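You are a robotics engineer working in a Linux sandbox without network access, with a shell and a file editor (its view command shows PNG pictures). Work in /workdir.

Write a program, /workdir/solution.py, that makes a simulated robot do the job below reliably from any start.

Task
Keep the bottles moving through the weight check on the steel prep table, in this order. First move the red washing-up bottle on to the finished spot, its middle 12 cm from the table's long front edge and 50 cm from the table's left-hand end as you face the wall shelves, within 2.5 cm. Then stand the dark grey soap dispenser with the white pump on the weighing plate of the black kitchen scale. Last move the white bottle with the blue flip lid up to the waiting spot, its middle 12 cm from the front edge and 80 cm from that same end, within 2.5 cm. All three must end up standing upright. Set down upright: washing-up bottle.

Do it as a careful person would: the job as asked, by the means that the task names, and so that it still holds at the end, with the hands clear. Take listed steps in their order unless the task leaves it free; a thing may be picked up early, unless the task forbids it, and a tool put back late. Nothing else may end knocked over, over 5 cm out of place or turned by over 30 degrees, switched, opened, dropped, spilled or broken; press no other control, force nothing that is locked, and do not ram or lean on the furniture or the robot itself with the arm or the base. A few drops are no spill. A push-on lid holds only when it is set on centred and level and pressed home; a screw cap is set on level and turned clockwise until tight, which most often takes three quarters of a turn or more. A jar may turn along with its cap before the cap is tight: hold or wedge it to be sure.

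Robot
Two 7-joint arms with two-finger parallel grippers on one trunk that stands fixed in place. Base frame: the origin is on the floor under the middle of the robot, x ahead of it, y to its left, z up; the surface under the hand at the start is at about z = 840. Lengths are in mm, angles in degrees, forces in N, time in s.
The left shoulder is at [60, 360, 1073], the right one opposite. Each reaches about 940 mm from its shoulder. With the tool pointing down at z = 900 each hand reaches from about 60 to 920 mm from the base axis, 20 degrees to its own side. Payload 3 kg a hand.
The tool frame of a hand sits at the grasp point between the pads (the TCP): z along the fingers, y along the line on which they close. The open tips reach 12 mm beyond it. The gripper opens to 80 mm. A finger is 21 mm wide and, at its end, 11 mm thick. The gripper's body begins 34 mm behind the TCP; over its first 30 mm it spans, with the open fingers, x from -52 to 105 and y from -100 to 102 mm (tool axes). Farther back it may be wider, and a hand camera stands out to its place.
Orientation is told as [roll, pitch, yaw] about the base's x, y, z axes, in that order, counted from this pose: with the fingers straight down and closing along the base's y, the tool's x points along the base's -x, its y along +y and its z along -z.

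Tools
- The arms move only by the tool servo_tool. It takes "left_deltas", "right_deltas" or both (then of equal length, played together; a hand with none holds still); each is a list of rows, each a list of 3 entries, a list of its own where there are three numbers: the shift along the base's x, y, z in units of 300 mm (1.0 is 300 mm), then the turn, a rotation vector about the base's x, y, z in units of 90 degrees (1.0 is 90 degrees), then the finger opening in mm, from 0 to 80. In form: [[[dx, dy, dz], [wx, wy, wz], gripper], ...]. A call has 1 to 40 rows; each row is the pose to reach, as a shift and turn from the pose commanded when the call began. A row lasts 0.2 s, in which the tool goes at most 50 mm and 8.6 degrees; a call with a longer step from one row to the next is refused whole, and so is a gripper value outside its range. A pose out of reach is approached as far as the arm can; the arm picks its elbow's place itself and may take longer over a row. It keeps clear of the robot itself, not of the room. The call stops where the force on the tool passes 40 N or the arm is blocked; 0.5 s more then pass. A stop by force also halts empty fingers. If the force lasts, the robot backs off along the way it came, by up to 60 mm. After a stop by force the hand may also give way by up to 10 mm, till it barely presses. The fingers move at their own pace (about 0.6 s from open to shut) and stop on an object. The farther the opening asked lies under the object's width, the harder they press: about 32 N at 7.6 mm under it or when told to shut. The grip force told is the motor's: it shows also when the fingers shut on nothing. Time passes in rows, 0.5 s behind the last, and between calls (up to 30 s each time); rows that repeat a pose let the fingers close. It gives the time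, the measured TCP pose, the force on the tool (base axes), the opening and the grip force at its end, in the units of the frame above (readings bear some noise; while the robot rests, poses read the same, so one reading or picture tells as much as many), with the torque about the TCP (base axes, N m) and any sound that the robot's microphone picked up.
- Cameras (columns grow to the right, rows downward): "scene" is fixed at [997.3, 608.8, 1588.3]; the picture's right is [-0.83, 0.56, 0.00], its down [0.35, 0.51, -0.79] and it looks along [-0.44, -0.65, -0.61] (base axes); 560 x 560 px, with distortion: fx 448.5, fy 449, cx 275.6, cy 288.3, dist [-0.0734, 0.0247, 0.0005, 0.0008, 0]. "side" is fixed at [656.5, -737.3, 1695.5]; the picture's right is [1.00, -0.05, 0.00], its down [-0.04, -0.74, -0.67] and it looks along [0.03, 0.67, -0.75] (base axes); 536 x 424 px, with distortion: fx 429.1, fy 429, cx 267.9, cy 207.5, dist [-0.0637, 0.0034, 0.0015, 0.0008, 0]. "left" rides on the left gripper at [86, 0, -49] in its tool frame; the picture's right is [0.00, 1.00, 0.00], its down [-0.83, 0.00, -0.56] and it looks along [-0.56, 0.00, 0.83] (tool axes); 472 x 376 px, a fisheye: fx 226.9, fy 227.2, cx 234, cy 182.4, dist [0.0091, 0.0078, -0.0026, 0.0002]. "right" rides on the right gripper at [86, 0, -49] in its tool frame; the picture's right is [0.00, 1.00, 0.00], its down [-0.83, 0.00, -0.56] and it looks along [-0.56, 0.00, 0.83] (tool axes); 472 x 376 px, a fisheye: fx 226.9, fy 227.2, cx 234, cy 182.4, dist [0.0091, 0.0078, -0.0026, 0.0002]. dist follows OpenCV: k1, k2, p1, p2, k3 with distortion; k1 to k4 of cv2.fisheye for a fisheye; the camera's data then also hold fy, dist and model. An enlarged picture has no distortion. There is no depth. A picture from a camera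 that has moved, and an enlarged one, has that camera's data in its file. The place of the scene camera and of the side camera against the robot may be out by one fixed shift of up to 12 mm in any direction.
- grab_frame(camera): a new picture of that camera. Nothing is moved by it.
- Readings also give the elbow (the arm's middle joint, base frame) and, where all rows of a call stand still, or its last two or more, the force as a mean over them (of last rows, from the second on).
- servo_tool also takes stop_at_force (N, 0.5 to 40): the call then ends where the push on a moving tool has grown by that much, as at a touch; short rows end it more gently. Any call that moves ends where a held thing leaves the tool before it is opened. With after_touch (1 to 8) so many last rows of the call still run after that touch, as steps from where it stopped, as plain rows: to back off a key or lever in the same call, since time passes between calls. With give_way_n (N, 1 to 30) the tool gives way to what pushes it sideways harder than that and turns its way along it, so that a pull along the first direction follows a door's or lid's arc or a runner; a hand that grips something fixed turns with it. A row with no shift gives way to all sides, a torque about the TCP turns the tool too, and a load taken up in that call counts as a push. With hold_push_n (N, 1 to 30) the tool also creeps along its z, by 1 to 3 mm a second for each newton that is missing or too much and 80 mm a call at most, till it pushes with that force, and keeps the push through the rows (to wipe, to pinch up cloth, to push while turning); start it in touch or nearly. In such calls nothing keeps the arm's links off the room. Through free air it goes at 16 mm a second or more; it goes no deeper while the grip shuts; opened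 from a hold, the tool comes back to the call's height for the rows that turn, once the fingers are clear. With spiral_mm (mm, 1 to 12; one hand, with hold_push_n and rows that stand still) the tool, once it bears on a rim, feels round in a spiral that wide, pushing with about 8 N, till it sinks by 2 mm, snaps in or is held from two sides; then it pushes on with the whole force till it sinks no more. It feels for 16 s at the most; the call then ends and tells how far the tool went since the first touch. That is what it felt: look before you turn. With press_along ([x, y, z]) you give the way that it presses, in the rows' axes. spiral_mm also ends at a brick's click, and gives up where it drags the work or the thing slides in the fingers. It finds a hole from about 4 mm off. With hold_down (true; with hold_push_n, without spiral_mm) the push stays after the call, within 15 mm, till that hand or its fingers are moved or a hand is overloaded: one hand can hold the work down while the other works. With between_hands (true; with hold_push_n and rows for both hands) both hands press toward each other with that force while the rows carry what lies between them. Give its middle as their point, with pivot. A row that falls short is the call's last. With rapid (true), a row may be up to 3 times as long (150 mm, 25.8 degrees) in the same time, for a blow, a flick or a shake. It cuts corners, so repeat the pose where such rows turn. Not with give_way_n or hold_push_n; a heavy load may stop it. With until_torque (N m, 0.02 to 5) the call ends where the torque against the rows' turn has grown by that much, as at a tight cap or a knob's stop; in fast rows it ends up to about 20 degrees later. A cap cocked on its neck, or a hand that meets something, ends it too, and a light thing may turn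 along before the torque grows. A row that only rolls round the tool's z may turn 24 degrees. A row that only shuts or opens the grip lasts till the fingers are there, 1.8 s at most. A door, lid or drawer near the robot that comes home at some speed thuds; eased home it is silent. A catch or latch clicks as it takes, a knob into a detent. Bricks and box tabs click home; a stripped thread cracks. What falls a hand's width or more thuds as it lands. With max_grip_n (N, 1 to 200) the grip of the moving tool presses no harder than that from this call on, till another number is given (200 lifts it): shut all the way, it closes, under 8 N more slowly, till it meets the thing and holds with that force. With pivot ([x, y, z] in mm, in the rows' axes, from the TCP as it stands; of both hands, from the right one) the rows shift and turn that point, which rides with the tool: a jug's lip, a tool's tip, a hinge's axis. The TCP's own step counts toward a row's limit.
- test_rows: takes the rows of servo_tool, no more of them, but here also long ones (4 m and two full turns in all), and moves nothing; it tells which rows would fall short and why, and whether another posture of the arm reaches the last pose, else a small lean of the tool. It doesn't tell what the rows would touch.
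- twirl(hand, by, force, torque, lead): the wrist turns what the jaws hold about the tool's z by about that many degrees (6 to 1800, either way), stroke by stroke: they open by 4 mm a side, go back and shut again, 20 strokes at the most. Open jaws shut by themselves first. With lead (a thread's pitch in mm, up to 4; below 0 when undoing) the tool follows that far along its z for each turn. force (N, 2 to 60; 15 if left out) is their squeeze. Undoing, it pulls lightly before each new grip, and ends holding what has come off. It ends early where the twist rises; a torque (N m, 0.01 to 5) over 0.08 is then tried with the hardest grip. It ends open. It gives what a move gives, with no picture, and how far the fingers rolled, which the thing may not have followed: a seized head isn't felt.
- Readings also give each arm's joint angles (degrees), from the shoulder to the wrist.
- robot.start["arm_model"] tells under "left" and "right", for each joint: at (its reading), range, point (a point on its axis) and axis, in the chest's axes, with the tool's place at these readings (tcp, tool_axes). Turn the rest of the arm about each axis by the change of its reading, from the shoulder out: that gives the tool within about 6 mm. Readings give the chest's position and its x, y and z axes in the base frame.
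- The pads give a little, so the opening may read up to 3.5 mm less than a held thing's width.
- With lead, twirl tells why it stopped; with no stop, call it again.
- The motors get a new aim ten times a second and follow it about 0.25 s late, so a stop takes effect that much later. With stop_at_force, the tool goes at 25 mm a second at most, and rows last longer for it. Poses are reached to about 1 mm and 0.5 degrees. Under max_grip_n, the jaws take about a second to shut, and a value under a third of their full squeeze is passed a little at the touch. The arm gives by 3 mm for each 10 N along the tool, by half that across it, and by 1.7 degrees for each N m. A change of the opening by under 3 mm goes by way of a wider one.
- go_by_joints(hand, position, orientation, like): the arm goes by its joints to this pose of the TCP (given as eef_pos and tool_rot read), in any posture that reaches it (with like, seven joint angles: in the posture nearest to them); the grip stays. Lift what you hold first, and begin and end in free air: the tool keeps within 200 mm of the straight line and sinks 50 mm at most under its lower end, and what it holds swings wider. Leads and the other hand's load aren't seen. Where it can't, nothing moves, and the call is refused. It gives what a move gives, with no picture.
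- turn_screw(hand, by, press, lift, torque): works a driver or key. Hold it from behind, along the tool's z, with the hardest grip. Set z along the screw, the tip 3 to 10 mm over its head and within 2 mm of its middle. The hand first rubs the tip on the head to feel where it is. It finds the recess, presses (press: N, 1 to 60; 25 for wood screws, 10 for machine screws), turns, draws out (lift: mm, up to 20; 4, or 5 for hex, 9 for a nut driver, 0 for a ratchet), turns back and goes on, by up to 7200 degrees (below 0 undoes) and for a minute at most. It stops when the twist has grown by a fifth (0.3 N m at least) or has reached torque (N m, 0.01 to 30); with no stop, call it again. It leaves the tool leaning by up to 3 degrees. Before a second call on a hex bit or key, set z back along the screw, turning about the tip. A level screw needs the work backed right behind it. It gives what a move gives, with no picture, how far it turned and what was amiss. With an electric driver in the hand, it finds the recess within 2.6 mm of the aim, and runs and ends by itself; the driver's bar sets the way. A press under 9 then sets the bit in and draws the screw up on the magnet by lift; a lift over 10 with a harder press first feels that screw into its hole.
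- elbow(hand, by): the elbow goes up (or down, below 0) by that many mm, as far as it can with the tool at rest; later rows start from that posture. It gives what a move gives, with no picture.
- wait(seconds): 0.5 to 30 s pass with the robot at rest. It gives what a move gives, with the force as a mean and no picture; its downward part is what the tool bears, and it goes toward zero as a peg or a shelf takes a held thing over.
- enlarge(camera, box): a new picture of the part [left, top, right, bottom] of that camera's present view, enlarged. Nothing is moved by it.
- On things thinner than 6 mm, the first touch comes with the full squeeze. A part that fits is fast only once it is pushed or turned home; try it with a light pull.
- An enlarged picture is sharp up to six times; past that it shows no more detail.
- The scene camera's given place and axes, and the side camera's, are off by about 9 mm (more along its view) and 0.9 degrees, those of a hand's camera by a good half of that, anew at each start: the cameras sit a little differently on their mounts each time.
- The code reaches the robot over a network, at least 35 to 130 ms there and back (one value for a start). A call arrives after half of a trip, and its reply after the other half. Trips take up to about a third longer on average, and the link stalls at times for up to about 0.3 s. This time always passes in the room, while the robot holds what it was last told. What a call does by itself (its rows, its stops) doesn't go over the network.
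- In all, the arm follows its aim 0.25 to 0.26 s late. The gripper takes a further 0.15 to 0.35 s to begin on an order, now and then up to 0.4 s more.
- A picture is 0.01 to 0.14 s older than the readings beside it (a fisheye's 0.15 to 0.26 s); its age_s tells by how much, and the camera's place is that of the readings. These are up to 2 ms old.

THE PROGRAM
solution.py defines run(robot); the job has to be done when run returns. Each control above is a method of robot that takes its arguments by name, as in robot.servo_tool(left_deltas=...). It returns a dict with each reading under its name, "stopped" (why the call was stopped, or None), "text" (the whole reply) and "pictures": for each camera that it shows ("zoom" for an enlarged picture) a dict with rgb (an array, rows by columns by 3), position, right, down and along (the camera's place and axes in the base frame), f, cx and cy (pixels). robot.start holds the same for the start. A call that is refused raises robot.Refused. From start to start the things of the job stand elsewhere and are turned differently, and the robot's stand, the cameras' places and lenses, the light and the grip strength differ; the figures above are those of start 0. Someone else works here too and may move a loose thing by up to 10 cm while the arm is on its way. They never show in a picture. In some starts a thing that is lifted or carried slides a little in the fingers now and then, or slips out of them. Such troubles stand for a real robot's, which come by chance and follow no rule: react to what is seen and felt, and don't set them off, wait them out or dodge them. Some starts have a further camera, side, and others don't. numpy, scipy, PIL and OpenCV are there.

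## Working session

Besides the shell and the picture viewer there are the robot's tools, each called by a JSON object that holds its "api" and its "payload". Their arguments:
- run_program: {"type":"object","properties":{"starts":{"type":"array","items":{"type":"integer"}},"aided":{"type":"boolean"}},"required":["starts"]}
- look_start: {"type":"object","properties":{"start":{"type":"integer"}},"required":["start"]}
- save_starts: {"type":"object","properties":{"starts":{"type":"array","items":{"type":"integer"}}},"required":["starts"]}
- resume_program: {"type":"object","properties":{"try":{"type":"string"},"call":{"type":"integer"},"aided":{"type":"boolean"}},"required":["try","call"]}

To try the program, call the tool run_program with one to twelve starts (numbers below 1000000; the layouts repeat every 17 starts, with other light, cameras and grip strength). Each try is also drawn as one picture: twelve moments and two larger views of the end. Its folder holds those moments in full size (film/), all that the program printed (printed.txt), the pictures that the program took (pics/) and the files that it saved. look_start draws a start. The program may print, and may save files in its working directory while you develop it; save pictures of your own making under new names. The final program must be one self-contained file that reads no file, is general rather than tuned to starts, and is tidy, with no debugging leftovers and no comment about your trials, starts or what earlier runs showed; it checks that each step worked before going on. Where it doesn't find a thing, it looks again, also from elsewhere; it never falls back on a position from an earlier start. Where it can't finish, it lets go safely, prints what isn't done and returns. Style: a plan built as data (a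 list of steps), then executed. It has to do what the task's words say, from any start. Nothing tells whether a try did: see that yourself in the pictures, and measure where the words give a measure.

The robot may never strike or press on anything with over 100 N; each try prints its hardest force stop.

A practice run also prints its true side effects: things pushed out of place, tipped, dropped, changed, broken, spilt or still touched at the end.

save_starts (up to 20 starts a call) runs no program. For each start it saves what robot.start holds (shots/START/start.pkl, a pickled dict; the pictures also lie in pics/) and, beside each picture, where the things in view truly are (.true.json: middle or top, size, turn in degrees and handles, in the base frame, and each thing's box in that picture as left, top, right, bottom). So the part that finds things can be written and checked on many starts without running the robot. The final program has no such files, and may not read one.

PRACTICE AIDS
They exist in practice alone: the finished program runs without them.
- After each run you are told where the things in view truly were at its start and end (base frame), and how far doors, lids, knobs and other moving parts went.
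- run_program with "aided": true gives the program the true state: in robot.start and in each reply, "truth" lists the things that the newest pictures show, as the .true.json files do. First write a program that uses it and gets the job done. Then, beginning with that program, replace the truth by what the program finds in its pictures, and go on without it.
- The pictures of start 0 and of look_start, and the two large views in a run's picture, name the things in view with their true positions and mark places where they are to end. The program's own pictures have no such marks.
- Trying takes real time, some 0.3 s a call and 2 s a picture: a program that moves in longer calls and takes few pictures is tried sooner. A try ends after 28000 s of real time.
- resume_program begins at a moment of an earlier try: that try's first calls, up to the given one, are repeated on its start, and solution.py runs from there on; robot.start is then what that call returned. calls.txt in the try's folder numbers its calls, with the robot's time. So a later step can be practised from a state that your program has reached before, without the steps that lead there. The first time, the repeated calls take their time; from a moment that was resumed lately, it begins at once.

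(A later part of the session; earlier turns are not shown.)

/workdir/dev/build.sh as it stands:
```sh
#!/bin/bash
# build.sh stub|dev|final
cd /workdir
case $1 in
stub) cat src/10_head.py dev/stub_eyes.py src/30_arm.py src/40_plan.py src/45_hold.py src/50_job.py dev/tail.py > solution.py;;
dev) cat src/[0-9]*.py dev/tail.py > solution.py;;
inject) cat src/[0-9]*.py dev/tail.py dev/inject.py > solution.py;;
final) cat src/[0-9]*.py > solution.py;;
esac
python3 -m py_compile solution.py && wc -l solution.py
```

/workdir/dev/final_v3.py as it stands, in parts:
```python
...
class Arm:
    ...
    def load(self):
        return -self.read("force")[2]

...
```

View /workdir/runs/031_start104/film.png

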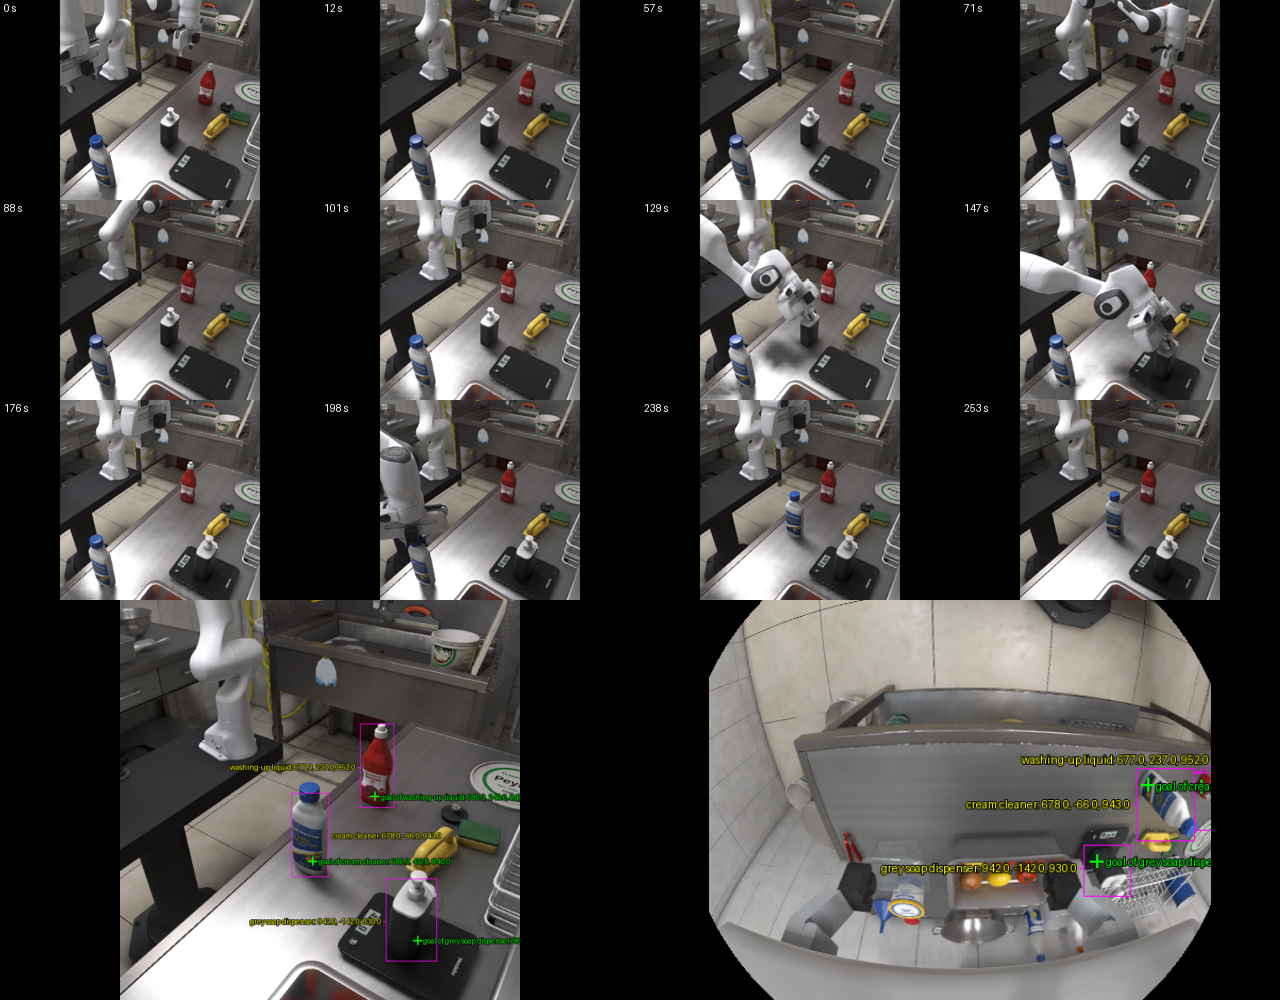

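```bash
cd /workdir; cmp solution.py dev/final_v3.py && echo same; python3 - <<'E'
import glob
for d in sorted(glob.glob('runs/03[12]_start*')):
    C=[l.split() for l in open(d+'/calls.txt') if l[0].isdigit()]
    n=[c[-1] for c in C]
    dbl=[int(C[i][0]) for i in range(len(n)-1) if n[i]==n[i+1]=='wait' and (i==0 or n[i-1]!='wait')]
    print(d[5:],len(C),'interrupted at',dbl,'unwind',n.count('go_by_joints'),'elbow',n.count('elbow'))
E
cat dev/probe.py
```

```text
same
031_start101 146 interrupted at [] unwind 1 elbow 0
031_start102 121 interrupted at [] unwind 1 elbow 0
031_start103 119 interrupted at [] unwind 0 elbow 0
031_start104 117 interrupted at [] unwind 0 elbow 0
031_start105 167 interrupted at [26, 41] unwind 0 elbow 0
031_start106 141 interrupted at [] unwind 1 elbow 0
031_start107 150 interrupted at [24] unwind 0 elbow 0
031_start108 208 interrupted at [59, 139, 169] unwind 0 elbow 0
031_start109 156 interrupted at [] unwind 0 elbow 0
031_start110 157 interrupted at [61, 79, 88] unwind 1 elbow 0
031_start111 171 interrupted at [24, 41, 89] unwind 0 elbow 0
031_start112 118 interrupted at [] unwind 0 elbow 0
032_start113 154 interrupted at [29, 116] unwind 1 elbow 0
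032_start114 117 interrupted at [] unwind 0 elbow 0
032_start115 188 interrupted at [26, 97] unwind 0 elbow 0
032_start116 155 interrupted at [] unwind 0 elbow 0
032_start117 137 interrupted at [] unwind 0 elbow 0
032_start118 143 interrupted at [] unwind 0 elbow 0
032_start119 118 interrupted at [] unwind 0 elbow 0
032_start120 119 interrupted at [] unwind 0 elbow 0
032_start121 117 interrupted at [] unwind 0 elbow 0
032_start122 134 interrupted at [] unwind 0 elbow 0
032_start123 137 interrupted at [] unwind 0 elbow 0
032_start124 135 interrupted at [] unwind 0 elbow 0
import cv2, numpy as np
def run(robot):
    o=robot.start
    for h in ('right',):
        print(h,o['t'],o[h+'_eef_pos'],o[h+'_tool_rot'],'F',o[h+'_force'],'T',o[h+'_torque'],'w',o[h+'_width'],o[h+'_grip_force'],o[h+'_joint angles'],o[h+'_elbow'])
    print(o.get('stopped'), o.get('sound'))
    print([l for l in o['text'].split('\n') if not l.startswith(('left','right','truth','chest'))])
    for t in o.get('truth',[]):
        if 'grey soap' in t['name']: print(t)
```

```bash
cd /workdir; sed -n '55,100p' runs/031_start110/calls.txt | awk '{printf "%s:%s:%s ",$1,$2,substr($4,1,4)}'; cat > solution.py <<'E'
def run(robot):
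    o=robot.start
    for h in ('left','right'):
        if o[h+'_width']<75: print(h,o['t'],o[h+'_eef_pos'],'F',o[h+'_force'],'w',o[h+'_width'],'grip',o[h+'_grip_force'])
    print(o.get('stopped'), o.get('sound'))
E
```

```text
55:128.6:serv 56:129.8:serv 57:130.9:wait 58:132.1:serv 59:133.2:wait 60:134.3:serv 61:135.4:wait 62:136.6:wait 63:138.6:serv 64:139.9:serv 65:140.9:wait 66:141.0:grab 67:142.4:serv 68:144.4:serv 69:145.4:wait 70:145.4:grab 71:149.9:serv 72:150.9:wait 73:151.0:grab 74:154.8:serv 75:155.8:wait 76:155.9:grab 77:157.9:serv 78:158.8:serv 79:159.9:wait 80:161.2:wait 81:162.7:serv 82:163.8:serv 83:165.0:wait 84:169.8:serv 85:170.8:serv 86:171.9:wait 87:176.0:serv 88:177.2:wait 89:178.3:wait 90:179.3:serv 91:181.1:serv 92:182.4:serv 93:183.4:wait 94:183.5:grab 95:184.7:serv 96:188.8:serv 97:191.3:serv 98:192.3:wait 99:192.4:grab 100:195.6:serv 
```

{"api": "resume_program", "payload": {"try": "031_start110", "call": 60}}

```text
start 110: the program ran to its end; ended at 135 s after 0 calls; force stops 0; side effects: soap pump is still touched; picture: runs/033_start110/film.png
truly, at the start (base frame, mm): washing-up liquid middle [708.0, 102.0, 952.0], turned 0.0 degrees; front of the prep table top [640.0, -180.0, 840.0], turned 0.0 degrees; grey soap dispenser middle [716.0, -136.0, 912.0], turned -127.0 degrees; kitchen scale pan top [918.0, -190.0, 858.0], turned -90.0 degrees; cream cleaner middle [607.0, -357.0, 943.0], turned 0.0 degrees; cream cleaner flip lid middle [607.0, -357.0, 1050.0], turned to -0.0 degrees (shut 0.0, open 150.0); soap pump middle [713.0, -130.0, 1006.0], slid to -0.0 (shut 0.0, open 13.0); sink plug middle [830.0, 240.0, 858.0], turned 0.0 degrees; scrubbing brush middle [849.0, 47.0, 882.0], turned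 80.0 degrees; sponge middle [910.0, 180.0, 856.0]; kitchen scale tare button middle [814.0, -245.0, 859.0], slid to -0.0 (shut 0.0, open 2.0)
truly, at the end (base frame, mm): washing-up liquid middle [629.0, 187.0, 952.0], turned 0.0 degrees; front of the prep table top [640.0, -180.0, 840.0], turned 0.0 degrees; grey soap dispenser middle [726.0, -147.0, 912.0], turned -139.0 degrees; kitchen scale pan top [918.0, -190.0, 858.0], turned -90.0 degrees; cream cleaner middle [607.0, -357.0, 943.0], turned 0.0 degrees; soap pump middle [724.0, -140.0, 1005.0], slid to 0.7 (shut 0.0, open 13.0); kitchen scale tare button middle [814.0, -245.0, 859.0], slid to -0.0 (shut 0.0, open 2.0); kitchen scale middle [900.0, -190.0, 849.0], turned -90.0 degrees; cream cleaner flip lid middle [607.0, -357.0, 1050.0], turned to -0.0 degrees (shut 0.0, open 150.0); scrubbing brush middle [849.0, 47.0, 882.0], turned 80.0 degrees; tomato middle [870.0, -430.0, 869.0], turned 0.0 degrees; tomato middle [960.0, -440.0, 870.0], turned 40.0 degrees; sponge middle [910.0, 180.0, 856.0]; tomato middle [870.0, -520.0, 869.0], turned 80.0 degrees; sink plug middle [830.0, 240.0, 858.0], turned 0.0 degrees; measuring jug middle [1110.0, -320.0, 912.0], turned -90.0 degrees
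truly, parts that move: cream cleaner flip lid turns from 0 (shut) to 150 (open) degrees: -0 at the start, -0 to -0 on the way, -0 at the end; soap pump slides from 0 (shut) to 13 (open) mm: -0 at the start, -0 to 0.7 on the way, 0.7 at the end; kitchen scale tare button slides from 0 (shut) to 2 (open) mm: -0 at the start, -0 to -0 on the way, -0 at the end
right 134.8 [725.9, -145.5, 998.0] F [1.0, 0.1, 0.9] w 25.8 grip 19.8
stopped in row 2 (right hand): the force on the tool changed by as much as was asked; the commanded pose now lies on the row's line, as far along as the tool got None
```

{"api": "resume_program", "payload": {"try": "031_start110", "call": 78}}

```text
start 110: the program ran to its end; ended at 159 s after 0 calls; force stops 0; side effects: soap dispenser is still touched; soap pump is still touched; picture: runs/034_start110/film.png
truly, at the start (base frame, mm): washing-up liquid middle [708.0, 102.0, 952.0], turned 0.0 degrees; front of the prep table top [640.0, -180.0, 840.0], turned 0.0 degrees; grey soap dispenser middle [716.0, -136.0, 912.0], turned -127.0 degrees; kitchen scale pan top [918.0, -190.0, 858.0], turned -90.0 degrees; cream cleaner middle [607.0, -357.0, 943.0], turned 0.0 degrees; cream cleaner flip lid middle [607.0, -357.0, 1050.0], turned to -0.0 degrees (shut 0.0, open 150.0); soap pump middle [713.0, -130.0, 1006.0], slid to -0.0 (shut 0.0, open 13.0); sink plug middle [830.0, 240.0, 858.0], turned 0.0 degrees; scrubbing brush middle [849.0, 47.0, 882.0], turned 80.0 degrees; sponge middle [910.0, 180.0, 856.0]; kitchen scale tare button middle [814.0, -245.0, 859.0], slid to -0.0 (shut 0.0, open 2.0)
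truly, at the end (base frame, mm): washing-up liquid middle [629.0, 187.0, 952.0], turned 0.0 degrees; front of the prep table top [640.0, -180.0, 840.0], turned 0.0 degrees; grey soap dispenser middle [725.0, -147.0, 922.0], turned -139.0 degrees; kitchen scale pan top [918.0, -190.0, 858.0], turned -90.0 degrees; cream cleaner middle [607.0, -357.0, 943.0], turned 0.0 degrees; soap pump middle [723.0, -140.0, 1015.0], slid to -0.0 (shut 0.0, open 13.0); kitchen scale tare button middle [814.0, -245.0, 859.0], slid to -0.0 (shut 0.0, open 2.0); kitchen scale middle [900.0, -190.0, 849.0], turned -90.0 degrees; cream cleaner flip lid middle [607.0, -357.0, 1050.0], turned to -0.0 degrees (shut 0.0, open 150.0); scrubbing brush middle [849.0, 47.0, 882.0], turned 80.0 degrees; tomato middle [870.0, -430.0, 869.0], turned 0.0 degrees; tomato middle [960.0, -440.0, 870.0], turned 40.0 degrees; sponge middle [910.0, 180.0, 856.0]; tomato middle [870.0, -520.0, 869.0], turned 80.0 degrees; measuring jug middle [1110.0, -320.0, 912.0], turned -90.0 degrees; sink plug middle [830.0, 240.0, 858.0], turned 0.0 degrees
truly, parts that move: cream cleaner flip lid turns from 0 (shut) to 150 (open) degrees: -0 at the start, -0 to -0 on the way, -0 at the end; soap pump slides from 0 (shut) to 13 (open) mm: -0 at the start, -0 to 0.7 on the way, -0 at the end; kitchen scale tare button slides from 0 (shut) to 2 (open) mm: -0 at the start, -0 to -0 on the way, -0 at the end
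right 159.2 [723.2, -149.1, 998.9] F [0.0, -1.0, -3.0] w 26.6 grip 20.0
None None
```

{"api": "resume_program", "payload": {"try": "031_start110", "call": 87}}

```text
start 110: the program ran to its end; ended at 178 s after 0 calls; force stops 0; side effects: soap dispenser is still touched; soap pump is still touched; picture: runs/035_start110/film.png
truly, at the start (base frame, mm): washing-up liquid middle [708.0, 102.0, 952.0], turned 0.0 degrees; front of the prep table top [640.0, -180.0, 840.0], turned 0.0 degrees; grey soap dispenser middle [716.0, -136.0, 912.0], turned -127.0 degrees; kitchen scale pan top [918.0, -190.0, 858.0], turned -90.0 degrees; cream cleaner middle [607.0, -357.0, 943.0], turned 0.0 degrees; cream cleaner flip lid middle [607.0, -357.0, 1050.0], turned to -0.0 degrees (shut 0.0, open 150.0); soap pump middle [713.0, -130.0, 1006.0], slid to -0.0 (shut 0.0, open 13.0); sink plug middle [830.0, 240.0, 858.0], turned 0.0 degrees; scrubbing brush middle [849.0, 47.0, 882.0], turned 80.0 degrees; sponge middle [910.0, 180.0, 856.0]; kitchen scale tare button middle [814.0, -245.0, 859.0], slid to -0.0 (shut 0.0, open 2.0)
truly, at the end (base frame, mm): washing-up liquid middle [629.0, 187.0, 952.0], turned 0.0 degrees; front of the prep table top [640.0, -180.0, 840.0], turned 0.0 degrees; grey soap dispenser middle [939.0, -196.0, 947.0], turned -172.0 degrees; kitchen scale pan top [918.0, -190.0, 858.0], turned -90.0 degrees; cream cleaner middle [607.0, -357.0, 943.0], turned 0.0 degrees; soap pump middle [941.0, -190.0, 1041.0], slid to -0.0 (shut 0.0, open 13.0); kitchen scale middle [900.0, -190.0, 849.0], turned -90.0 degrees; kitchen scale tare button middle [814.0, -245.0, 859.0], slid to -0.0 (shut 0.0, open 2.0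); measuring jug middle [1110.0, -320.0, 912.0], turned -90.0 degrees; spray bottle trigger middle [1213.0, -180.0, 1065.0], turned to -0.0 degrees (shut 0.0, open 20.0); tomato middle [870.0, -430.0, 869.0], turned 0.0 degrees; tomato middle [960.0, -440.0, 870.0], turned 40.0 degrees; scrubbing brush middle [849.0, 47.0, 882.0], turned 80.0 degrees; spray bottle middle [1250.0, -180.0, 975.0], turned 0.0 degrees; steel pan middle [920.0, -520.0, 890.0], turned -90.0 degrees; lid middle [1260.0, -350.0, 1067.0], turned -90.0 degrees
truly, parts that move: cream cleaner flip lid turns from 0 (shut) to 150 (open) degrees: -0 at the start, -0 to -0 on the way, -0 at the end; soap pump slides from 0 (shut) to 13 (open) mm: -0 at the start, -0 to -0 on the way, -0 at the end; kitchen scale tare button slides from 0 (shut) to 2 (open) mm: -0 at the start, -0 to -0 on the way, -0 at the end; spray bottle trigger turns from 0 (shut) to 20 (open) degrees: -0 at the start, -0 to -0 on the way, -0 at the end
right 177.7 [936.1, -197.1, 1024.7] F [-0.3, 0.3, -4.7] w 26.6 grip 19.8
None None
```

{"api": "resume_program", "payload": {"try": "032_start115", "call": 25}}

```text
start 115: the program ran to its end; ended at 76 s after 0 calls; force stops 0; side effects: washing up is still touched; picture: runs/036_start115/film.png
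truly, at the start (base frame, mm): washing-up liquid middle [568.0, 40.0, 952.0], turned 0.0 degrees; front of the prep table top [640.0, -180.0, 840.0], turned 0.0 degrees; grey soap dispenser middle [589.0, -78.0, 912.0], turned 20.0 degrees; kitchen scale pan top [918.0, -190.0, 858.0], turned -90.0 degrees; cream cleaner middle [572.0, -324.0, 943.0], turned 0.0 degrees; cream cleaner flip lid middle [572.0, -324.0, 1050.0], turned to -0.0 degrees (shut 0.0, open 150.0); soap pump middle [588.0, -85.0, 1006.0], slid to -0.0 (shut 0.0, open 13.0); kitchen scale tare button middle [814.0, -245.0, 859.0], slid to -0.0 (shut 0.0, open 2.0); scrubbing brush middle [849.0, 47.0, 882.0], turned 80.0 degrees; sink plug middle [830.0, 240.0, 858.0], turned 0.0 degrees
truly, at the end (base frame, mm): washing-up liquid middle [608.0, 137.0, 953.0], turned 0.0 degrees; front of the prep table top [640.0, -180.0, 840.0], turned 0.0 degrees; grey soap dispenser middle [589.0, -78.0, 912.0], turned 20.0 degrees; kitchen scale pan top [918.0, -190.0, 858.0], turned -90.0 degrees; cream cleaner middle [572.0, -324.0, 943.0], turned 0.0 degrees; soap pump middle [588.0, -85.0, 1006.0], slid to -0.0 (shut 0.0, open 13.0); scrubbing brush middle [849.0, 47.0, 882.0], turned 80.0 degrees; sink plug middle [830.0, 240.0, 858.0], turned 0.0 degrees; cream cleaner flip lid middle [572.0, -324.0, 1050.0], turned to -0.0 degrees (shut 0.0, open 150.0); sponge middle [910.0, 180.0, 856.0]
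truly, parts that move: cream cleaner flip lid turns from 0 (shut) to 150 (open) degrees: -0 at the start, -0 to -0 on the way, -0 at the end; soap pump slides from 0 (shut) to 13 (open) mm: -0 at the start, -0 to -0 on the way, -0 at the end; kitchen scale tare button slides from 0 (shut) to 2 (open) mm: -0 at the start, -0 to -0 on the way, -0 at the end
left 76.5 [606.6, 138.6, 1051.1] F [-1.3, -0.5, 2.3] w 33.0 grip 0.4
stopped in row 15 (left hand): the force on the tool changed by as much as was asked; the commanded pose now lies on the row's line, as far along as the tool got None
```

{"api": "resume_program", "payload": {"try": "032_start115", "call": 96}}

```text
start 115: the program ran to its end; ended at 197 s after 0 calls; force stops 0; side effects: soap dispenser is still touched; picture: runs/037_start115/film.png
truly, at the start (base frame, mm): washing-up liquid middle [568.0, 40.0, 952.0], turned 0.0 degrees; front of the prep table top [640.0, -180.0, 840.0], turned 0.0 degrees; grey soap dispenser middle [589.0, -78.0, 912.0], turned 20.0 degrees; kitchen scale pan top [918.0, -190.0, 858.0], turned -90.0 degrees; cream cleaner middle [572.0, -324.0, 943.0], turned 0.0 degrees; cream cleaner flip lid middle [572.0, -324.0, 1050.0], turned to -0.0 degrees (shut 0.0, open 150.0); soap pump middle [588.0, -85.0, 1006.0], slid to -0.0 (shut 0.0, open 13.0); kitchen scale tare button middle [814.0, -245.0, 859.0], slid to -0.0 (shut 0.0, open 2.0); scrubbing brush middle [849.0, 47.0, 882.0], turned 80.0 degrees; sink plug middle [830.0, 240.0, 858.0], turned 0.0 degrees
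truly, at the end (base frame, mm): washing-up liquid middle [597.0, 114.0, 952.0], turned 0.0 degrees; front of the prep table top [640.0, -180.0, 840.0], turned 0.0 degrees; grey soap dispenser middle [733.0, -175.0, 921.0], turned 95.0 degrees; kitchen scale pan top [918.0, -190.0, 858.0], turned -90.0 degrees; cream cleaner middle [572.0, -324.0, 943.0], turned 0.0 degrees; soap pump middle [740.0, -177.0, 1015.0], slid to -0.0 (shut 0.0, open 13.0); kitchen scale tare button middle [814.0, -245.0, 859.0], slid to -0.0 (shut 0.0, open 2.0); kitchen scale middle [900.0, -190.0, 849.0], turned -90.0 degrees; scrubbing brush middle [849.0, 47.0, 882.0], turned 80.0 degrees; tomato middle [870.0, -520.0, 869.0], turned 80.0 degrees; measuring jug middle [1110.0, -320.0, 912.0], turned -90.0 degrees; steel pan middle [920.0, -520.0, 890.0], turned -90.0 degrees; sponge middle [910.0, 180.0, 856.0]; lemon middle [965.0, -530.0, 872.0], turned 120.0 degrees; sink plug middle [830.0, 240.0, 858.0], turned 0.0 degrees
truly, parts that move: cream cleaner flip lid turns from 0 (shut) to 150 (open) degrees: -0 at the start, -0 to -0 on the way, -0 at the end; soap pump slides from 0 (shut) to 13 (open) mm: -0 at the start, -0 to -0 on the way, -0 at the end; kitchen scale tare button slides from 0 (shut) to 2 (open) mm: -0 at the start, -0 to -0 on the way, -0 at the end
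right 197.0 [729.9, -173.1, 994.8] F [0.6, -0.6, -4.6] w 26.2 grip 32.9
None None
```

{"api": "resume_program", "payload": {"try": "031_start108", "call": 138}}

```text
start 108: the program ran to its end; ended at 299 s after 0 calls; force stops 0; side effects: cream cleaner tipped; cream cleaner on the floor; cream cleaner was dropped, not set down; picture: runs/038_start108/film.png
truly, at the start (base frame, mm): washing-up liquid middle [661.0, 131.0, 952.0], turned 0.0 degrees; front of the prep table top [640.0, -130.0, 840.0], turned 0.0 degrees; grey soap dispenser middle [706.0, -400.0, 912.0], turned -37.0 degrees; kitchen scale pan top [918.0, -140.0, 858.0], turned -90.0 degrees; cream cleaner middle [541.0, -482.0, 943.0], turned 0.0 degrees; cream cleaner flip lid middle [541.0, -482.0, 1050.0], turned to -0.0 degrees (shut 0.0, open 150.0); soap pump middle [700.0, -403.0, 1006.0], slid to -0.0 (shut 0.0, open 13.0); scrubbing brush middle [849.0, 97.0, 882.0], turned 80.0 degrees; sink plug middle [830.0, 290.0, 858.0], turned 0.0 degrees; kitchen scale tare button middle [814.0, -195.0, 859.0], slid to -0.0 (shut 0.0, open 2.0); sponge middle [910.0, 230.0, 856.0]; tomato middle [870.0, -380.0, 869.0], turned 0.0 degrees
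truly, at the end (base frame, mm): washing-up liquid middle [624.0, 233.0, 952.0], turned 0.0 degrees; front of the prep table top [640.0, -130.0, 840.0], turned 0.0 degrees; grey soap dispenser middle [932.0, -141.0, 930.0], turned 93.0 degrees; kitchen scale pan top [918.0, -140.0, 858.0], turned -90.0 degrees; cream cleaner middle [212.0, -576.0, 23.0], turned 153.0 degrees; tomato middle [870.0, -470.0, 869.0], turned 80.0 degrees; lemon middle [870.0, -560.0, 872.0], turned 160.0 degrees; tomato middle [870.0, -380.0, 869.0], turned 0.0 degrees; steel pan middle [920.0, -470.0, 890.0], turned -90.0 degrees; clear tub lid middle [870.0, -770.0, 946.0], turned -90.0 degrees; kitchen scale tare button middle [814.0, -195.0, 859.0], slid to -0.0 (shut 0.0, open 2.0); lemon middle [965.0, -480.0, 872.0], turned 120.0 degrees; clear tub middle [870.0, -770.0, 890.0], turned -90.0 degrees
truly, parts that move: cream cleaner flip lid turns from 0 (shut) to 150 (open) degrees: -0 at the start, -0 to -0 on the way, -0 at the end; soap pump slides from 0 (shut) to 13 (open) mm: -0 at the start, -0 to 0.2 on the way, -0 at the end; kitchen scale tare button slides from 0 (shut) to 2 (open) mm: -0 at the start, -0 to -0 on the way, -0 at the end; spray bottle trigger turns from 0 (shut) to 20 (open) degrees: -0 at the start, -0 to -0 on the way, -0 at the end
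right 299.1 [550.3, -498.0, 1045.9] F [0.1, -0.7, -0.1] w 0.2 grip 25.5
stopped in row 1 (right hand): the held thing left the tool; the commanded pose is now the measured one None
```

```bash
cd /workdir; dev/build.sh final; cmp solution.py dev/final_v3.py && echo "final restored"; sed -n '128,142p' runs/031_start108/calls.txt | awk '{printf "%s:%s:%s ",$1,$2,substr($4,1,4)}'; echo; ls runs/031_start108/pics | grep json | grep -v true | tail -22 | tr '\n' ' '; echo; ls runs/038_start108 runs/038_start108/pics | head -20; python3 - <<'E'
import json,glob,numpy as np
for f in sorted(glob.glob('runs/031_start108/pics/*right.json'))[-16:]:
    p=json.load(open(f))
    A=np.array([p['right'],p['down'],p['along']]); M=np.array([[0,1,0],[-.83,0,-.56],[-.56,0,.83]])
    R=A.T@M
    print(f[-14:],(np.array(p['position'])-R@[86,0,-49]).round())
E
```

```text
1196 solution.py
final restored
128:266.4:grab 129:286.3:serv 130:287.4:wait 131:287.4:grab 132:291.2:serv 133:292.3:wait 134:292.3:grab 135:294.3:serv 136:295.4:serv 137:296.5:wait 138:299.4:serv 139:300.5:wait 140:301.7:wait 141:302.9:serv 142:304.4:serv 
116_right.json 136_right.json 142_left.json 145_left.json 150_right.json 153_right.json 157_right.json 160_right.json 172_right.json 177_left.json 181_left.json 185_right.json 188_right.json 192_right.json 204_right.json 208_right.json 211_right.json 222_right.json 228_left.json 231_left.json 235_right.json 238_right.json 
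runs/038_start108:
calls.txt
film
film.png
printed.txt
solution.py
116_right.json [ 703. -403.  986.]
136_right.json [ 868. -129. 1059.]
150_right.json [ 679.  -98. 1280.]
153_right.json [ 619. -431. 1281.]
157_right.json [ 538. -487. 1109.]
160_right.json [ 539. -483. 1037.]
172_right.json [ 584. -470. 1114.]
185_right.json [ 679. -102. 1279.]
188_right.json [ 617. -430. 1283.]
192_right.json [ 579. -475. 1112.]
204_right.json [ 603. -246. 1116.]
208_right.json [ 603. -248. 1111.]
211_right.json [ 603. -250. 1035.]
222_right.json [ 627.  -68. 1105.]
235_right.json [ 678.  -98. 1283.]
238_right.json [ 617. -430. 1278.]ls: cannot access 'runs/038_start108/pics': No such file or directory
```

{"api": "run_program", "payload": {"starts": [125,126,127,128,129,130,131,132,133,134]}}

```text
start 125: the program ran to its end; ended at 390 s after 199 calls; force stops 0; side effects: none; picture: runs/039_start125/film.png
truly, at the start (base frame, mm): washing-up liquid middle [661.0, 131.0, 952.0], turned 0.0 degrees; front of the prep table top [640.0, -130.0, 840.0], turned 0.0 degrees; grey soap dispenser middle [706.0, -400.0, 912.0], turned -37.0 degrees; kitchen scale pan top [918.0, -140.0, 858.0], turned -90.0 degrees; cream cleaner middle [541.0, -482.0, 943.0], turned 0.0 degrees; cream cleaner flip lid middle [541.0, -482.0, 1050.0], turned to -0.0 degrees (shut 0.0, open 150.0); soap pump middle [700.0, -403.0, 1006.0], slid to -0.0 (shut 0.0, open 13.0); scrubbing brush middle [849.0, 97.0, 882.0], turned 80.0 degrees; sink plug middle [830.0, 290.0, 858.0], turned 0.0 degrees; sponge middle [910.0, 230.0, 856.0]; tomato middle [870.0, -380.0, 869.0], turned 0.0 degrees; tomato middle [870.0, -470.0, 869.0], turned 80.0 degrees; kitchen scale tare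 button middle [814.0, -195.0, 859.0], slid to -0.0 (shut 0.0, open 2.0); lemon middle [870.0, -560.0, 872.0], turned 160.0 degrees; steel pan middle [920.0, -470.0, 890.0], turned -90.0 degrees
truly, at the end (base frame, mm): washing-up liquid middle [626.0, 235.0, 952.0], turned 0.0 degrees; front of the prep table top [640.0, -130.0, 840.0], turned 0.0 degrees; grey soap dispenser middle [912.0, -141.0, 930.0], turned 81.0 degrees; kitchen scale pan top [918.0, -140.0, 858.0], turned -90.0 degrees; cream cleaner middle [628.0, -65.0, 943.0], turned 0.0 degrees
truly, parts that move: cream cleaner flip lid turns from 0 (shut) to 150 (open) degrees: -0 at the start, -0 to 0.4 on the way, -0 at the end; soap pump slides from 0 (shut) to 13 (open) mm: -0 at the start, -0 to 0.2 on the way, -0 at the end; kitchen scale tare button slides from 0 (shut) to 2 (open) mm: -0 at the start, -0 to -0 on the way, -0 at the end; spray bottle trigger turns from 0 (shut) to 20 (open) degrees: -0 at the start, -0 to -0 on the way, -0 at the end
Done: the red washing-up bottle stands on the finished spot, 3 mm from its middle.
Done: the soap dispenser stands on the scale's weighing plate, 5 mm from its middle.
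Done: the white bottle stands on the waiting spot, 3 mm from its middle.

start 126: the program ran to its end; ended at 340 s after 155 calls; force stops 0; side effects: none; picture: runs/039_start126/film.png
truly, at the start (base frame, mm): washing-up liquid middle [716.0, 70.0, 952.0], turned 0.0 degrees; front of the prep table top [640.0, -130.0, 840.0], turned 0.0 degrees; grey soap dispenser middle [638.0, -329.0, 912.0], turned -109.0 degrees; kitchen scale pan top [918.0, -140.0, 858.0], turned -90.0 degrees; cream cleaner middle [573.0, -433.0, 943.0], turned 0.0 degrees; cream cleaner flip lid middle [573.0, -433.0, 1050.0], turned to -0.0 degrees (shut 0.0, open 150.0); soap pump middle [633.0, -324.0, 1006.0], slid to -0.0 (shut 0.0, open 13.0); scrubbing brush middle [849.0, 97.0, 882.0], turned 80.0 degrees; tomato middle [870.0, -380.0, 869.0], turned 0.0 degrees; kitchen scale tare button middle [814.0, -195.0, 859.0], slid to -0.0 (shut 0.0, open 2.0); tomato middle [870.0, -470.0, 869.0], turned 80.0 degrees; sink plug middle [830.0, 290.0, 858.0], turned 0.0 degrees
truly, at the end (base frame, mm): washing-up liquid middle [632.0, 236.0, 952.0], turned 0.0 degrees; front of the prep table top [640.0, -130.0, 840.0], turned 0.0 degrees; grey soap dispenser middle [919.0, -144.0, 930.0], turned 161.0 degrees; kitchen scale pan top [918.0, -140.0, 858.0], turned -90.0 degrees; cream cleaner middle [634.0, -63.0, 943.0], turned -5.0 degrees
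truly, parts that move: cream cleaner flip lid turns from 0 (shut) to 150 (open) degrees: -0 at the start, -0 to 0.3 on the way, -0 at the end; soap pump slides from 0 (shut) to 13 (open) mm: -0 at the start, -0 to -0 on the way, -0 at the end; kitchen scale tare button slides from 0 (shut) to 2 (open) mm: -0 at the start, -0 to -0 on the way, -0 at the end; spray bottle trigger turns from 0 (shut) to 20 (open) degrees: -0 at the start, -0 to -0 on the way, -0 at the end
Done: the red washing-up bottle stands on the finished spot, 3 mm from its middle.
Done: the soap dispenser stands on the scale's weighing plate, 2 mm from its middle.
Done: the white bottle stands on the waiting spot, 1 mm from its middle.

start 127: the program ran to its end; ended at 252 s after 117 calls; force stops 0; side effects: none; picture: runs/039_start127/film.png
truly, at the start (base frame, mm): washing-up liquid middle [708.0, 102.0, 952.0], turned 0.0 degrees; front of the prep table top [640.0, -180.0, 840.0], turned 0.0 degrees; grey soap dispenser middle [716.0, -136.0, 912.0], turned -127.0 degrees; kitchen scale pan top [918.0, -190.0, 858.0], turned -90.0 degrees; cream cleaner middle [607.0, -357.0, 943.0], turned 0.0 degrees; cream cleaner flip lid middle [607.0, -357.0, 1050.0], turned to -0.0 degrees (shut 0.0, open 150.0); soap pump middle [713.0, -130.0, 1006.0], slid to -0.0 (shut 0.0, open 13.0); sink plug middle [830.0, 240.0, 858.0], turned 0.0 degrees; scrubbing brush middle [849.0, 47.0, 882.0], turned 80.0 degrees; sponge middle [910.0, 180.0, 856.0]
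truly, at the end (base frame, mm): washing-up liquid middle [626.0, 188.0, 952.0], turned 0.0 degrees; front of the prep table top [640.0, -180.0, 840.0], turned 0.0 degrees; grey soap dispenser middle [913.0, -187.0, 930.0], turned -157.0 degrees; kitchen scale pan top [918.0, -190.0, 858.0], turned -90.0 degrees; cream cleaner middle [624.0, -110.0, 943.0], turned 0.0 degrees
truly, parts that move: cream cleaner flip lid turns from 0 (shut) to 150 (open) degrees: -0 at the start, -0 to 0.3 on the way, -0 at the end; soap pump slides from 0 (shut) to 13 (open) mm: -0 at the start, -0 to -0 on the way, -0 at the end; kitchen scale tare button slides from 0 (shut) to 2 (open) mm: -0 at the start, -0 to -0 on the way, -0 at the end
Done: the red washing-up bottle stands on the finished spot, 3 mm from its middle.
Done: the soap dispenser stands on the scale's weighing plate, 8 mm from its middle.
Done: the white bottle stands on the waiting spot, 6 mm from its middle.

start 128: the program ran to its end; ended at 265 s after 118 calls; force stops 0; side effects: none; picture: runs/039_start128/film.png
truly, at the start (base frame, mm): washing-up liquid middle [550.0, 87.0, 952.0], turned 0.0 degrees; front of the prep table top [640.0, -130.0, 840.0], turned 0.0 degrees; grey soap dispenser middle [715.0, -186.0, 912.0], turned 56.0 degrees; kitchen scale pan top [918.0, -140.0, 858.0], turned -90.0 degrees; cream cleaner middle [562.0, -371.0, 943.0], turned 0.0 degrees; cream cleaner flip lid middle [562.0, -371.0, 1050.0], turned to -0.0 degrees (shut 0.0, open 150.0); soap pump middle [718.0, -192.0, 1006.0], slid to -0.0 (shut 0.0, open 13.0); sink plug middle [830.0, 290.0, 858.0], turned 0.0 degrees; scrubbing brush middle [849.0, 97.0, 882.0], turned 80.0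 degrees
truly, at the end (base frame, mm): washing-up liquid middle [633.0, 243.0, 952.0], turned 0.0 degrees; front of the prep table top [640.0, -130.0, 840.0], turned 0.0 degrees; grey soap dispenser middle [915.0, -144.0, 930.0], turned 57.0 degrees; kitchen scale pan top [918.0, -140.0, 858.0], turned -90.0 degrees; cream cleaner middle [631.0, -61.0, 943.0], turned 0.0 degrees
truly, parts that move: cream cleaner flip lid turns from 0 (shut) to 150 (open) degrees: -0 at the start, -0 to -0 on the way, -0 at the end; soap pump slides from 0 (shut) to 13 (open) mm: -0 at the start, -0 to -0 on the way, -0 at the end; kitchen scale tare button slides from 0 (shut) to 2 (open) mm: -0 at the start, -0 to -0 on the way, -0 at the end; spray bottle trigger turns from 0 (shut) to 20 (open) degrees: -0 at the start, -0 to -0 on the way, -0 at the end
Done: the red washing-up bottle stands on the finished spot, 3 mm from its middle.
Done: the soap dispenser stands on the scale's weighing plate, 4 mm from its middle.
Done: the white bottle stands on the waiting spot, 3 mm from its middle.

start 129: the program ran to its end; ended at 271 s after 118 calls; force stops 0; side effects: none; picture: runs/039_start129/film.png
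truly, at the start (base frame, mm): washing-up liquid middle [715.0, 119.0, 952.0], turned 0.0 degrees; front of the prep table top [640.0, -130.0, 840.0], turned 0.0 degrees; grey soap dispenser middle [565.0, -109.0, 912.0], turned 178.0 degrees; kitchen scale pan top [918.0, -140.0, 858.0], turned -90.0 degrees; cream cleaner middle [722.0, -515.0, 943.0], turned 0.0 degrees; cream cleaner flip lid middle [722.0, -515.0, 1050.0], turned to -0.0 degrees (shut 0.0, open 150.0); soap pump middle [568.0, -103.0, 1006.0], slid to -0.0 (shut 0.0, open 13.0); scrubbing brush middle [849.0, 97.0, 882.0], turned 80.0 degrees; sink plug middle [830.0, 290.0, 858.0], turned 0.0 degrees; kitchen scale tare button middle [814.0, -195.0, 859.0], slid to -0.0 (shut 0.0, open 2.0); tomato middle [870.0, -380.0, 869.0], turned 0.0 degrees; sponge middle [910.0, 230.0, 856.0]; tomato middle [870.0, -470.0, 869.0], turned 80.0 degrees
truly, at the end (base frame, mm): washing-up liquid middle [629.0, 236.0, 952.0], turned 0.0 degrees; front of the prep table top [640.0, -130.0, 840.0], turned 0.0 degrees; grey soap dispenser middle [915.0, -144.0, 930.0], turned 178.0 degrees; kitchen scale pan top [918.0, -140.0, 858.0], turned -90.0 degrees; cream cleaner middle [629.0, -64.0, 943.0], turned 0.0 degrees
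truly, parts that move: cream cleaner flip lid turns from 0 (shut) to 150 (open) degrees: -0 at the start, -0 to 0.5 on the way, -0 at the end; soap pump slides from 0 (shut) to 13 (open) mm: -0 at the start, -0 to -0 on the way, -0 at the end; kitchen scale tare button slides from 0 (shut) to 2 (open) mm: -0 at the start, -0 to -0 on the way, -0 at the end; spray bottle trigger turns from 0 (shut) to 20 (open) degrees: -0 at the start, -0 to -0 on the way, -0 at the end
Done: the red washing-up bottle stands on the finished spot, 2 mm from its middle.
Done: the soap dispenser stands on the scale's weighing plate, 4 mm from its middle.
Done: the white bottle stands on the waiting spot, 2 mm from its middle.

start 130: the program ran to its end; ended at 254 s after 117 calls; force stops 0; side effects: none; picture: runs/039_start130/film.png
truly, at the start (base frame, mm): washing-up liquid middle [574.0, 229.0, 952.0], turned 0.0 degrees; front of the prep table top [640.0, -80.0, 840.0], turned 0.0 degrees; grey soap dispenser middle [693.0, -75.0, 912.0], turned 152.0 degrees; kitchen scale pan top [918.0, -90.0, 858.0], turned -90.0 degrees; cream cleaner middle [559.0, -186.0, 943.0], turned 0.0 degrees; cream cleaner flip lid middle [559.0, -186.0, 1050.0], turned to -0.0 degrees (shut 0.0, open 150.0); soap pump middle [698.0, -71.0, 1006.0], slid to -0.0 (shut 0.0, open 13.0); kitchen scale tare button middle [814.0, -145.0, 859.0], slid to -0.0 (shut 0.0, open 2.0); sink plug middle [830.0, 340.0, 858.0], turned 0.0 degrees; scrubbing brush middle [849.0, 147.0, 882.0], turned 80.0 degrees
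truly, at the end (base frame, mm): washing-up liquid middle [629.0, 288.0, 952.0], turned 0.0 degrees; front of the prep table top [640.0, -80.0, 840.0], turned 0.0 degrees; grey soap dispenser middle [901.0, -92.0, 930.0], turned 152.0 degrees; kitchen scale pan top [918.0, -90.0, 858.0], turned -90.0 degrees; cream cleaner middle [630.0, -12.0, 943.0], turned 0.0 degrees
truly, parts that move: cream cleaner flip lid turns from 0 (shut) to 150 (open) degrees: -0 at the start, -0 to 0.4 on the way, -0 at the end; soap pump slides from 0 (shut) to 13 (open) mm: -0 at the start, -0 to -0 on the way, -0 at the end; kitchen scale tare button slides from 0 (shut) to 2 (open) mm: -0 at the start, -0 to -0 on the way, -0 at the end; spray bottle trigger turns from 0 (shut) to 20 (open) degrees: -0 at the start, -0 to -0 on the way, -0 at the end
Done: the red washing-up bottle stands on the finished spot, 3 mm from its middle.
Done: the soap dispenser stands on the scale's weighing plate, 17 mm from its middle.
Done: the white bottle stands on the waiting spot, 1 mm from its middle.

start 131: the program ran to its end; ended at 264 s after 117 calls; force stops 0; side effects: none; picture: runs/039_start131/film.png
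truly, at the start (base frame, mm): washing-up liquid middle [644.0, 100.0, 952.0], turned 0.0 degrees; front of the prep table top [690.0, -180.0, 840.0], turned 0.0 degrees; grey soap dispenser middle [672.0, -396.0, 912.0], turned -170.0 degrees; kitchen scale pan top [968.0, -190.0, 858.0], turned -90.0 degrees; cream cleaner middle [585.0, -200.0, 943.0], turned 0.0 degrees; cream cleaner flip lid middle [585.0, -200.0, 1050.0], turned to -0.0 degrees (shut 0.0, open 150.0); soap pump middle [674.0, -390.0, 1006.0], slid to -0.0 (shut 0.0, open 13.0); kitchen scale tare button middle [864.0, -245.0, 859.0], slid to -0.0 (shut 0.0, open 2.0)
truly, at the end (base frame, mm): washing-up liquid middle [678.0, 189.0, 952.0], turned 0.0 degrees; front of the prep table top [690.0, -180.0, 840.0], turned 0.0 degrees; grey soap dispenser middle [954.0, -203.0, 930.0], turned -170.0 degrees; kitchen scale pan top [968.0, -190.0, 858.0], turned -90.0 degrees; cream cleaner middle [678.0, -110.0, 943.0], turned 0.0 degrees
truly, parts that move: cream cleaner flip lid turns from 0 (shut) to 150 (open) degrees: -0 at the start, -0 to 0.3 on the way, -0 at the end; soap pump slides from 0 (shut) to 13 (open) mm: -0 at the start, -0 to -0 on the way, -0 at the end; kitchen scale tare button slides from 0 (shut) to 2 (open) mm: -0 at the start, -0 to -0 on the way, -0 at the end; spray bottle trigger turns from 0 (shut) to 20 (open) degrees: -0 at the start, -0 to -0 on the way, -0 at the end
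Done: the red washing-up bottle stands on the finished spot, 1 mm from its middle.
Done: the soap dispenser stands on the scale's weighing plate, 19 mm from its middle.
Done: the white bottle stands on the waiting spot, 1 mm from its middle.

start 132: the program ran to its end; ended at 324 s after 138 calls; force stops 0; side effects: none; picture: runs/039_start132/film.png
truly, at the start (base frame, mm): washing-up liquid middle [568.0, 40.0, 952.0], turned 0.0 degrees; front of the prep table top [640.0, -180.0, 840.0], turned 0.0 degrees; grey soap dispenser middle [589.0, -78.0, 912.0], turned 20.0 degrees; kitchen scale pan top [918.0, -190.0, 858.0], turned -90.0 degrees; cream cleaner middle [572.0, -324.0, 943.0], turned 0.0 degrees; cream cleaner flip lid middle [572.0, -324.0, 1050.0], turned to -0.0 degrees (shut 0.0, open 150.0); soap pump middle [588.0, -85.0, 1006.0], slid to -0.0 (shut 0.0, open 13.0); kitchen scale tare button middle [814.0, -245.0, 859.0], slid to -0.0 (shut 0.0, open 2.0); scrubbing brush middle [849.0, 47.0, 882.0], turned 80.0 degrees; sink plug middle [830.0, 240.0, 858.0], turned 0.0 degrees
truly, at the end (base frame, mm): washing-up liquid middle [630.0, 185.0, 952.0], turned 0.0 degrees; front of the prep table top [640.0, -180.0, 840.0], turned 0.0 degrees; grey soap dispenser middle [919.0, -190.0, 930.0], turned 94.0 degrees; kitchen scale pan top [918.0, -190.0, 858.0], turned -90.0 degrees; cream cleaner middle [632.0, -116.0, 943.0], turned 3.0 degrees
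truly, parts that move: cream cleaner flip lid turns from 0 (shut) to 150 (open) degrees: -0 at the start, -0 to 0.1 on the way, -0 at the end; soap pump slides from 0 (shut) to 13 (open) mm: -0 at the start, -0 to -0 on the way, -0 at the end; kitchen scale tare button slides from 0 (shut) to 2 (open) mm: -0 at the start, -0 to -0 on the way, -0 at the end; spray bottle trigger turns from 0 (shut) to 20 (open) degrees: -0 at the start, -0 to -0 on the way, -0 at the end
Done: the red washing-up bottle stands on the finished spot, 3 mm from its middle.
Done: the soap dispenser stands on the scale's weighing plate, 2 mm from its middle.
Done: the white bottle stands on the waiting spot, 3 mm from its middle.

start 133: the program ran to its end; ended at 334 s after 155 calls; force stops 0; side effects: none; picture: runs/039_start133/film.png
truly, at the start (base frame, mm): washing-up liquid middle [576.0, 179.0, 952.0], turned 0.0 degrees; front of the prep table top [640.0, -130.0, 840.0], turned 0.0 degrees; grey soap dispenser middle [567.0, -264.0, 912.0], turned -170.0 degrees; kitchen scale pan top [918.0, -140.0, 858.0], turned -90.0 degrees; cream cleaner middle [675.0, -287.0, 943.0], turned 0.0 degrees; soap pump middle [569.0, -258.0, 1006.0], slid to -0.0 (shut 0.0, open 13.0); cream cleaner flip lid middle [675.0, -287.0, 1050.0], turned to -0.0 degrees (shut 0.0, open 150.0); scrubbing brush middle [849.0, 97.0, 882.0], turned 80.0 degrees; sink plug middle [830.0, 290.0, 858.0], turned 0.0 degrees; sponge middle [910.0, 230.0, 856.0]; kitchen scale tare button middle [814.0, -195.0, 859.0], slid to -0.0 (shut 0.0, open 2.0); tomato middle [870.0, -380.0, 869.0], turned 0.0 degrees
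truly, at the end (base frame, mm): washing-up liquid middle [636.0, 236.0, 952.0], turned 0.0 degrees; front of the prep table top [640.0, -130.0, 840.0], turned 0.0 degrees; grey soap dispenser middle [924.0, -143.0, 930.0], turned 160.0 degrees; kitchen scale pan top [918.0, -140.0, 858.0], turned -90.0 degrees; cream cleaner middle [637.0, -62.0, 943.0], turned -2.0 degrees
truly, parts that move: soap pump slides from 0 (shut) to 13 (open) mm: -0 at the start, -0 to -0 on the way, -0 at the end; cream cleaner flip lid turns from 0 (shut) to 150 (open) degrees: -0 at the start, -0 to 0.5 on the way, -0 at the end; kitchen scale tare button slides from 0 (shut) to 2 (open) mm: -0 at the start, -0 to -0 on the way, -0 at the end; spray bottle trigger turns from 0 (shut) to 20 (open) degrees: -0 at the start, -0 to -0 on the way, -0 at the end
Done: the red washing-up bottle stands on the finished spot, 2 mm from its middle.
Done: the soap dispenser stands on the scale's weighing plate, 6 mm from its middle.
Done: the white bottle stands on the waiting spot, 5 mm from its middle.

start 134: the program ran to its end; ended at 331 s after 173 calls; force stops 0; side effects: none; picture: runs/039_start134/film.png
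truly, at the start (base frame, mm): washing-up liquid middle [611.0, 82.0, 952.0], turned 0.0 degrees; front of the prep table top [690.0, -180.0, 840.0], turned 0.0 degrees; grey soap dispenser middle [632.0, -305.0, 912.0], turned 25.0 degrees; kitchen scale pan top [968.0, -190.0, 858.0], turned -90.0 degrees; cream cleaner middle [805.0, -320.0, 943.0], turned 0.0 degrees; soap pump middle [632.0, -312.0, 1006.0], slid to -0.0 (shut 0.0, open 13.0); cream cleaner flip lid middle [805.0, -320.0, 1050.0], turned to -0.0 degrees (shut 0.0, open 150.0); sink plug middle [880.0, 240.0, 858.0], turned 0.0 degrees; scrubbing brush middle [899.0, 47.0, 882.0], turned 80.0 degrees; sponge middle [960.0, 180.0, 856.0]; kitchen scale tare button middle [864.0, -245.0, 859.0], slid to -0.0 (shut 0.0, open 2.0)
truly, at the end (base frame, mm): washing-up liquid middle [679.0, 190.0, 952.0], turned 0.0 degrees; front of the prep table top [690.0, -180.0, 840.0], turned 0.0 degrees; grey soap dispenser middle [952.0, -189.0, 930.0], turned 114.0 degrees; kitchen scale pan top [968.0, -190.0, 858.0], turned -90.0 degrees; cream cleaner middle [678.0, -111.0, 943.0], turned 1.0 degrees
truly, parts that move: soap pump slides from 0 (shut) to 13 (open) mm: -0 at the start, -0 to -0 on the way, -0 at the end; cream cleaner flip lid turns from 0 (shut) to 150 (open) degrees: -0 at the start, -0 to 0.2 on the way, -0 at the end; kitchen scale tare button slides from 0 (shut) to 2 (open) mm: -0 at the start, -0 to -0 on the way, -0 at the end; spray bottle trigger turns from 0 (shut) to 20 (open) degrees: -0 at the start, -0 to -0 on the way, -0 at the end
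Done: the red washing-up bottle stands on the finished spot, 1 mm from its middle.
Done: the soap dispenser stands on the scale's weighing plate, 17 mm from its middle.
Done: the white bottle stands on the waiting spot, 3 mm from its middle.
```

```bash
cd /workdir; cmp solution.py dev/final_v3.py && echo "final in place"; grep -n -i 'truth\|open(\|DBG\|LOG(' solution.py; python3 - <<'E'
import glob
for d in sorted(glob.glob('runs/039_start*')):
    C=[l.split() for l in open(d+'/calls.txt') if l[0].isdigit()]
    n=[c[-1] for c in C]
    ev=[i for i in range(3,len(n)-1) if n[i]==n[i+1]=='wait' and n[i-1]!='wait']
    print(d[5:],len(C),[(int(C[i][0]),'after lift' if n[i-3]=='grab_frame' else 'in carry') for i in ev])
E
```

```text
final in place
193:        self.lightness = np.log(total)
039_start125 199 [(26, 'in carry'), (41, 'after lift'), (119, 'in carry'), (137, 'after lift')]
039_start126 155 []
039_start127 117 []
039_start128 118 []
039_start129 118 []
039_start130 117 []
039_start131 117 []
039_start132 138 []
039_start133 155 []
039_start134 173 [(113, 'after lift'), (131, 'in carry')]
```

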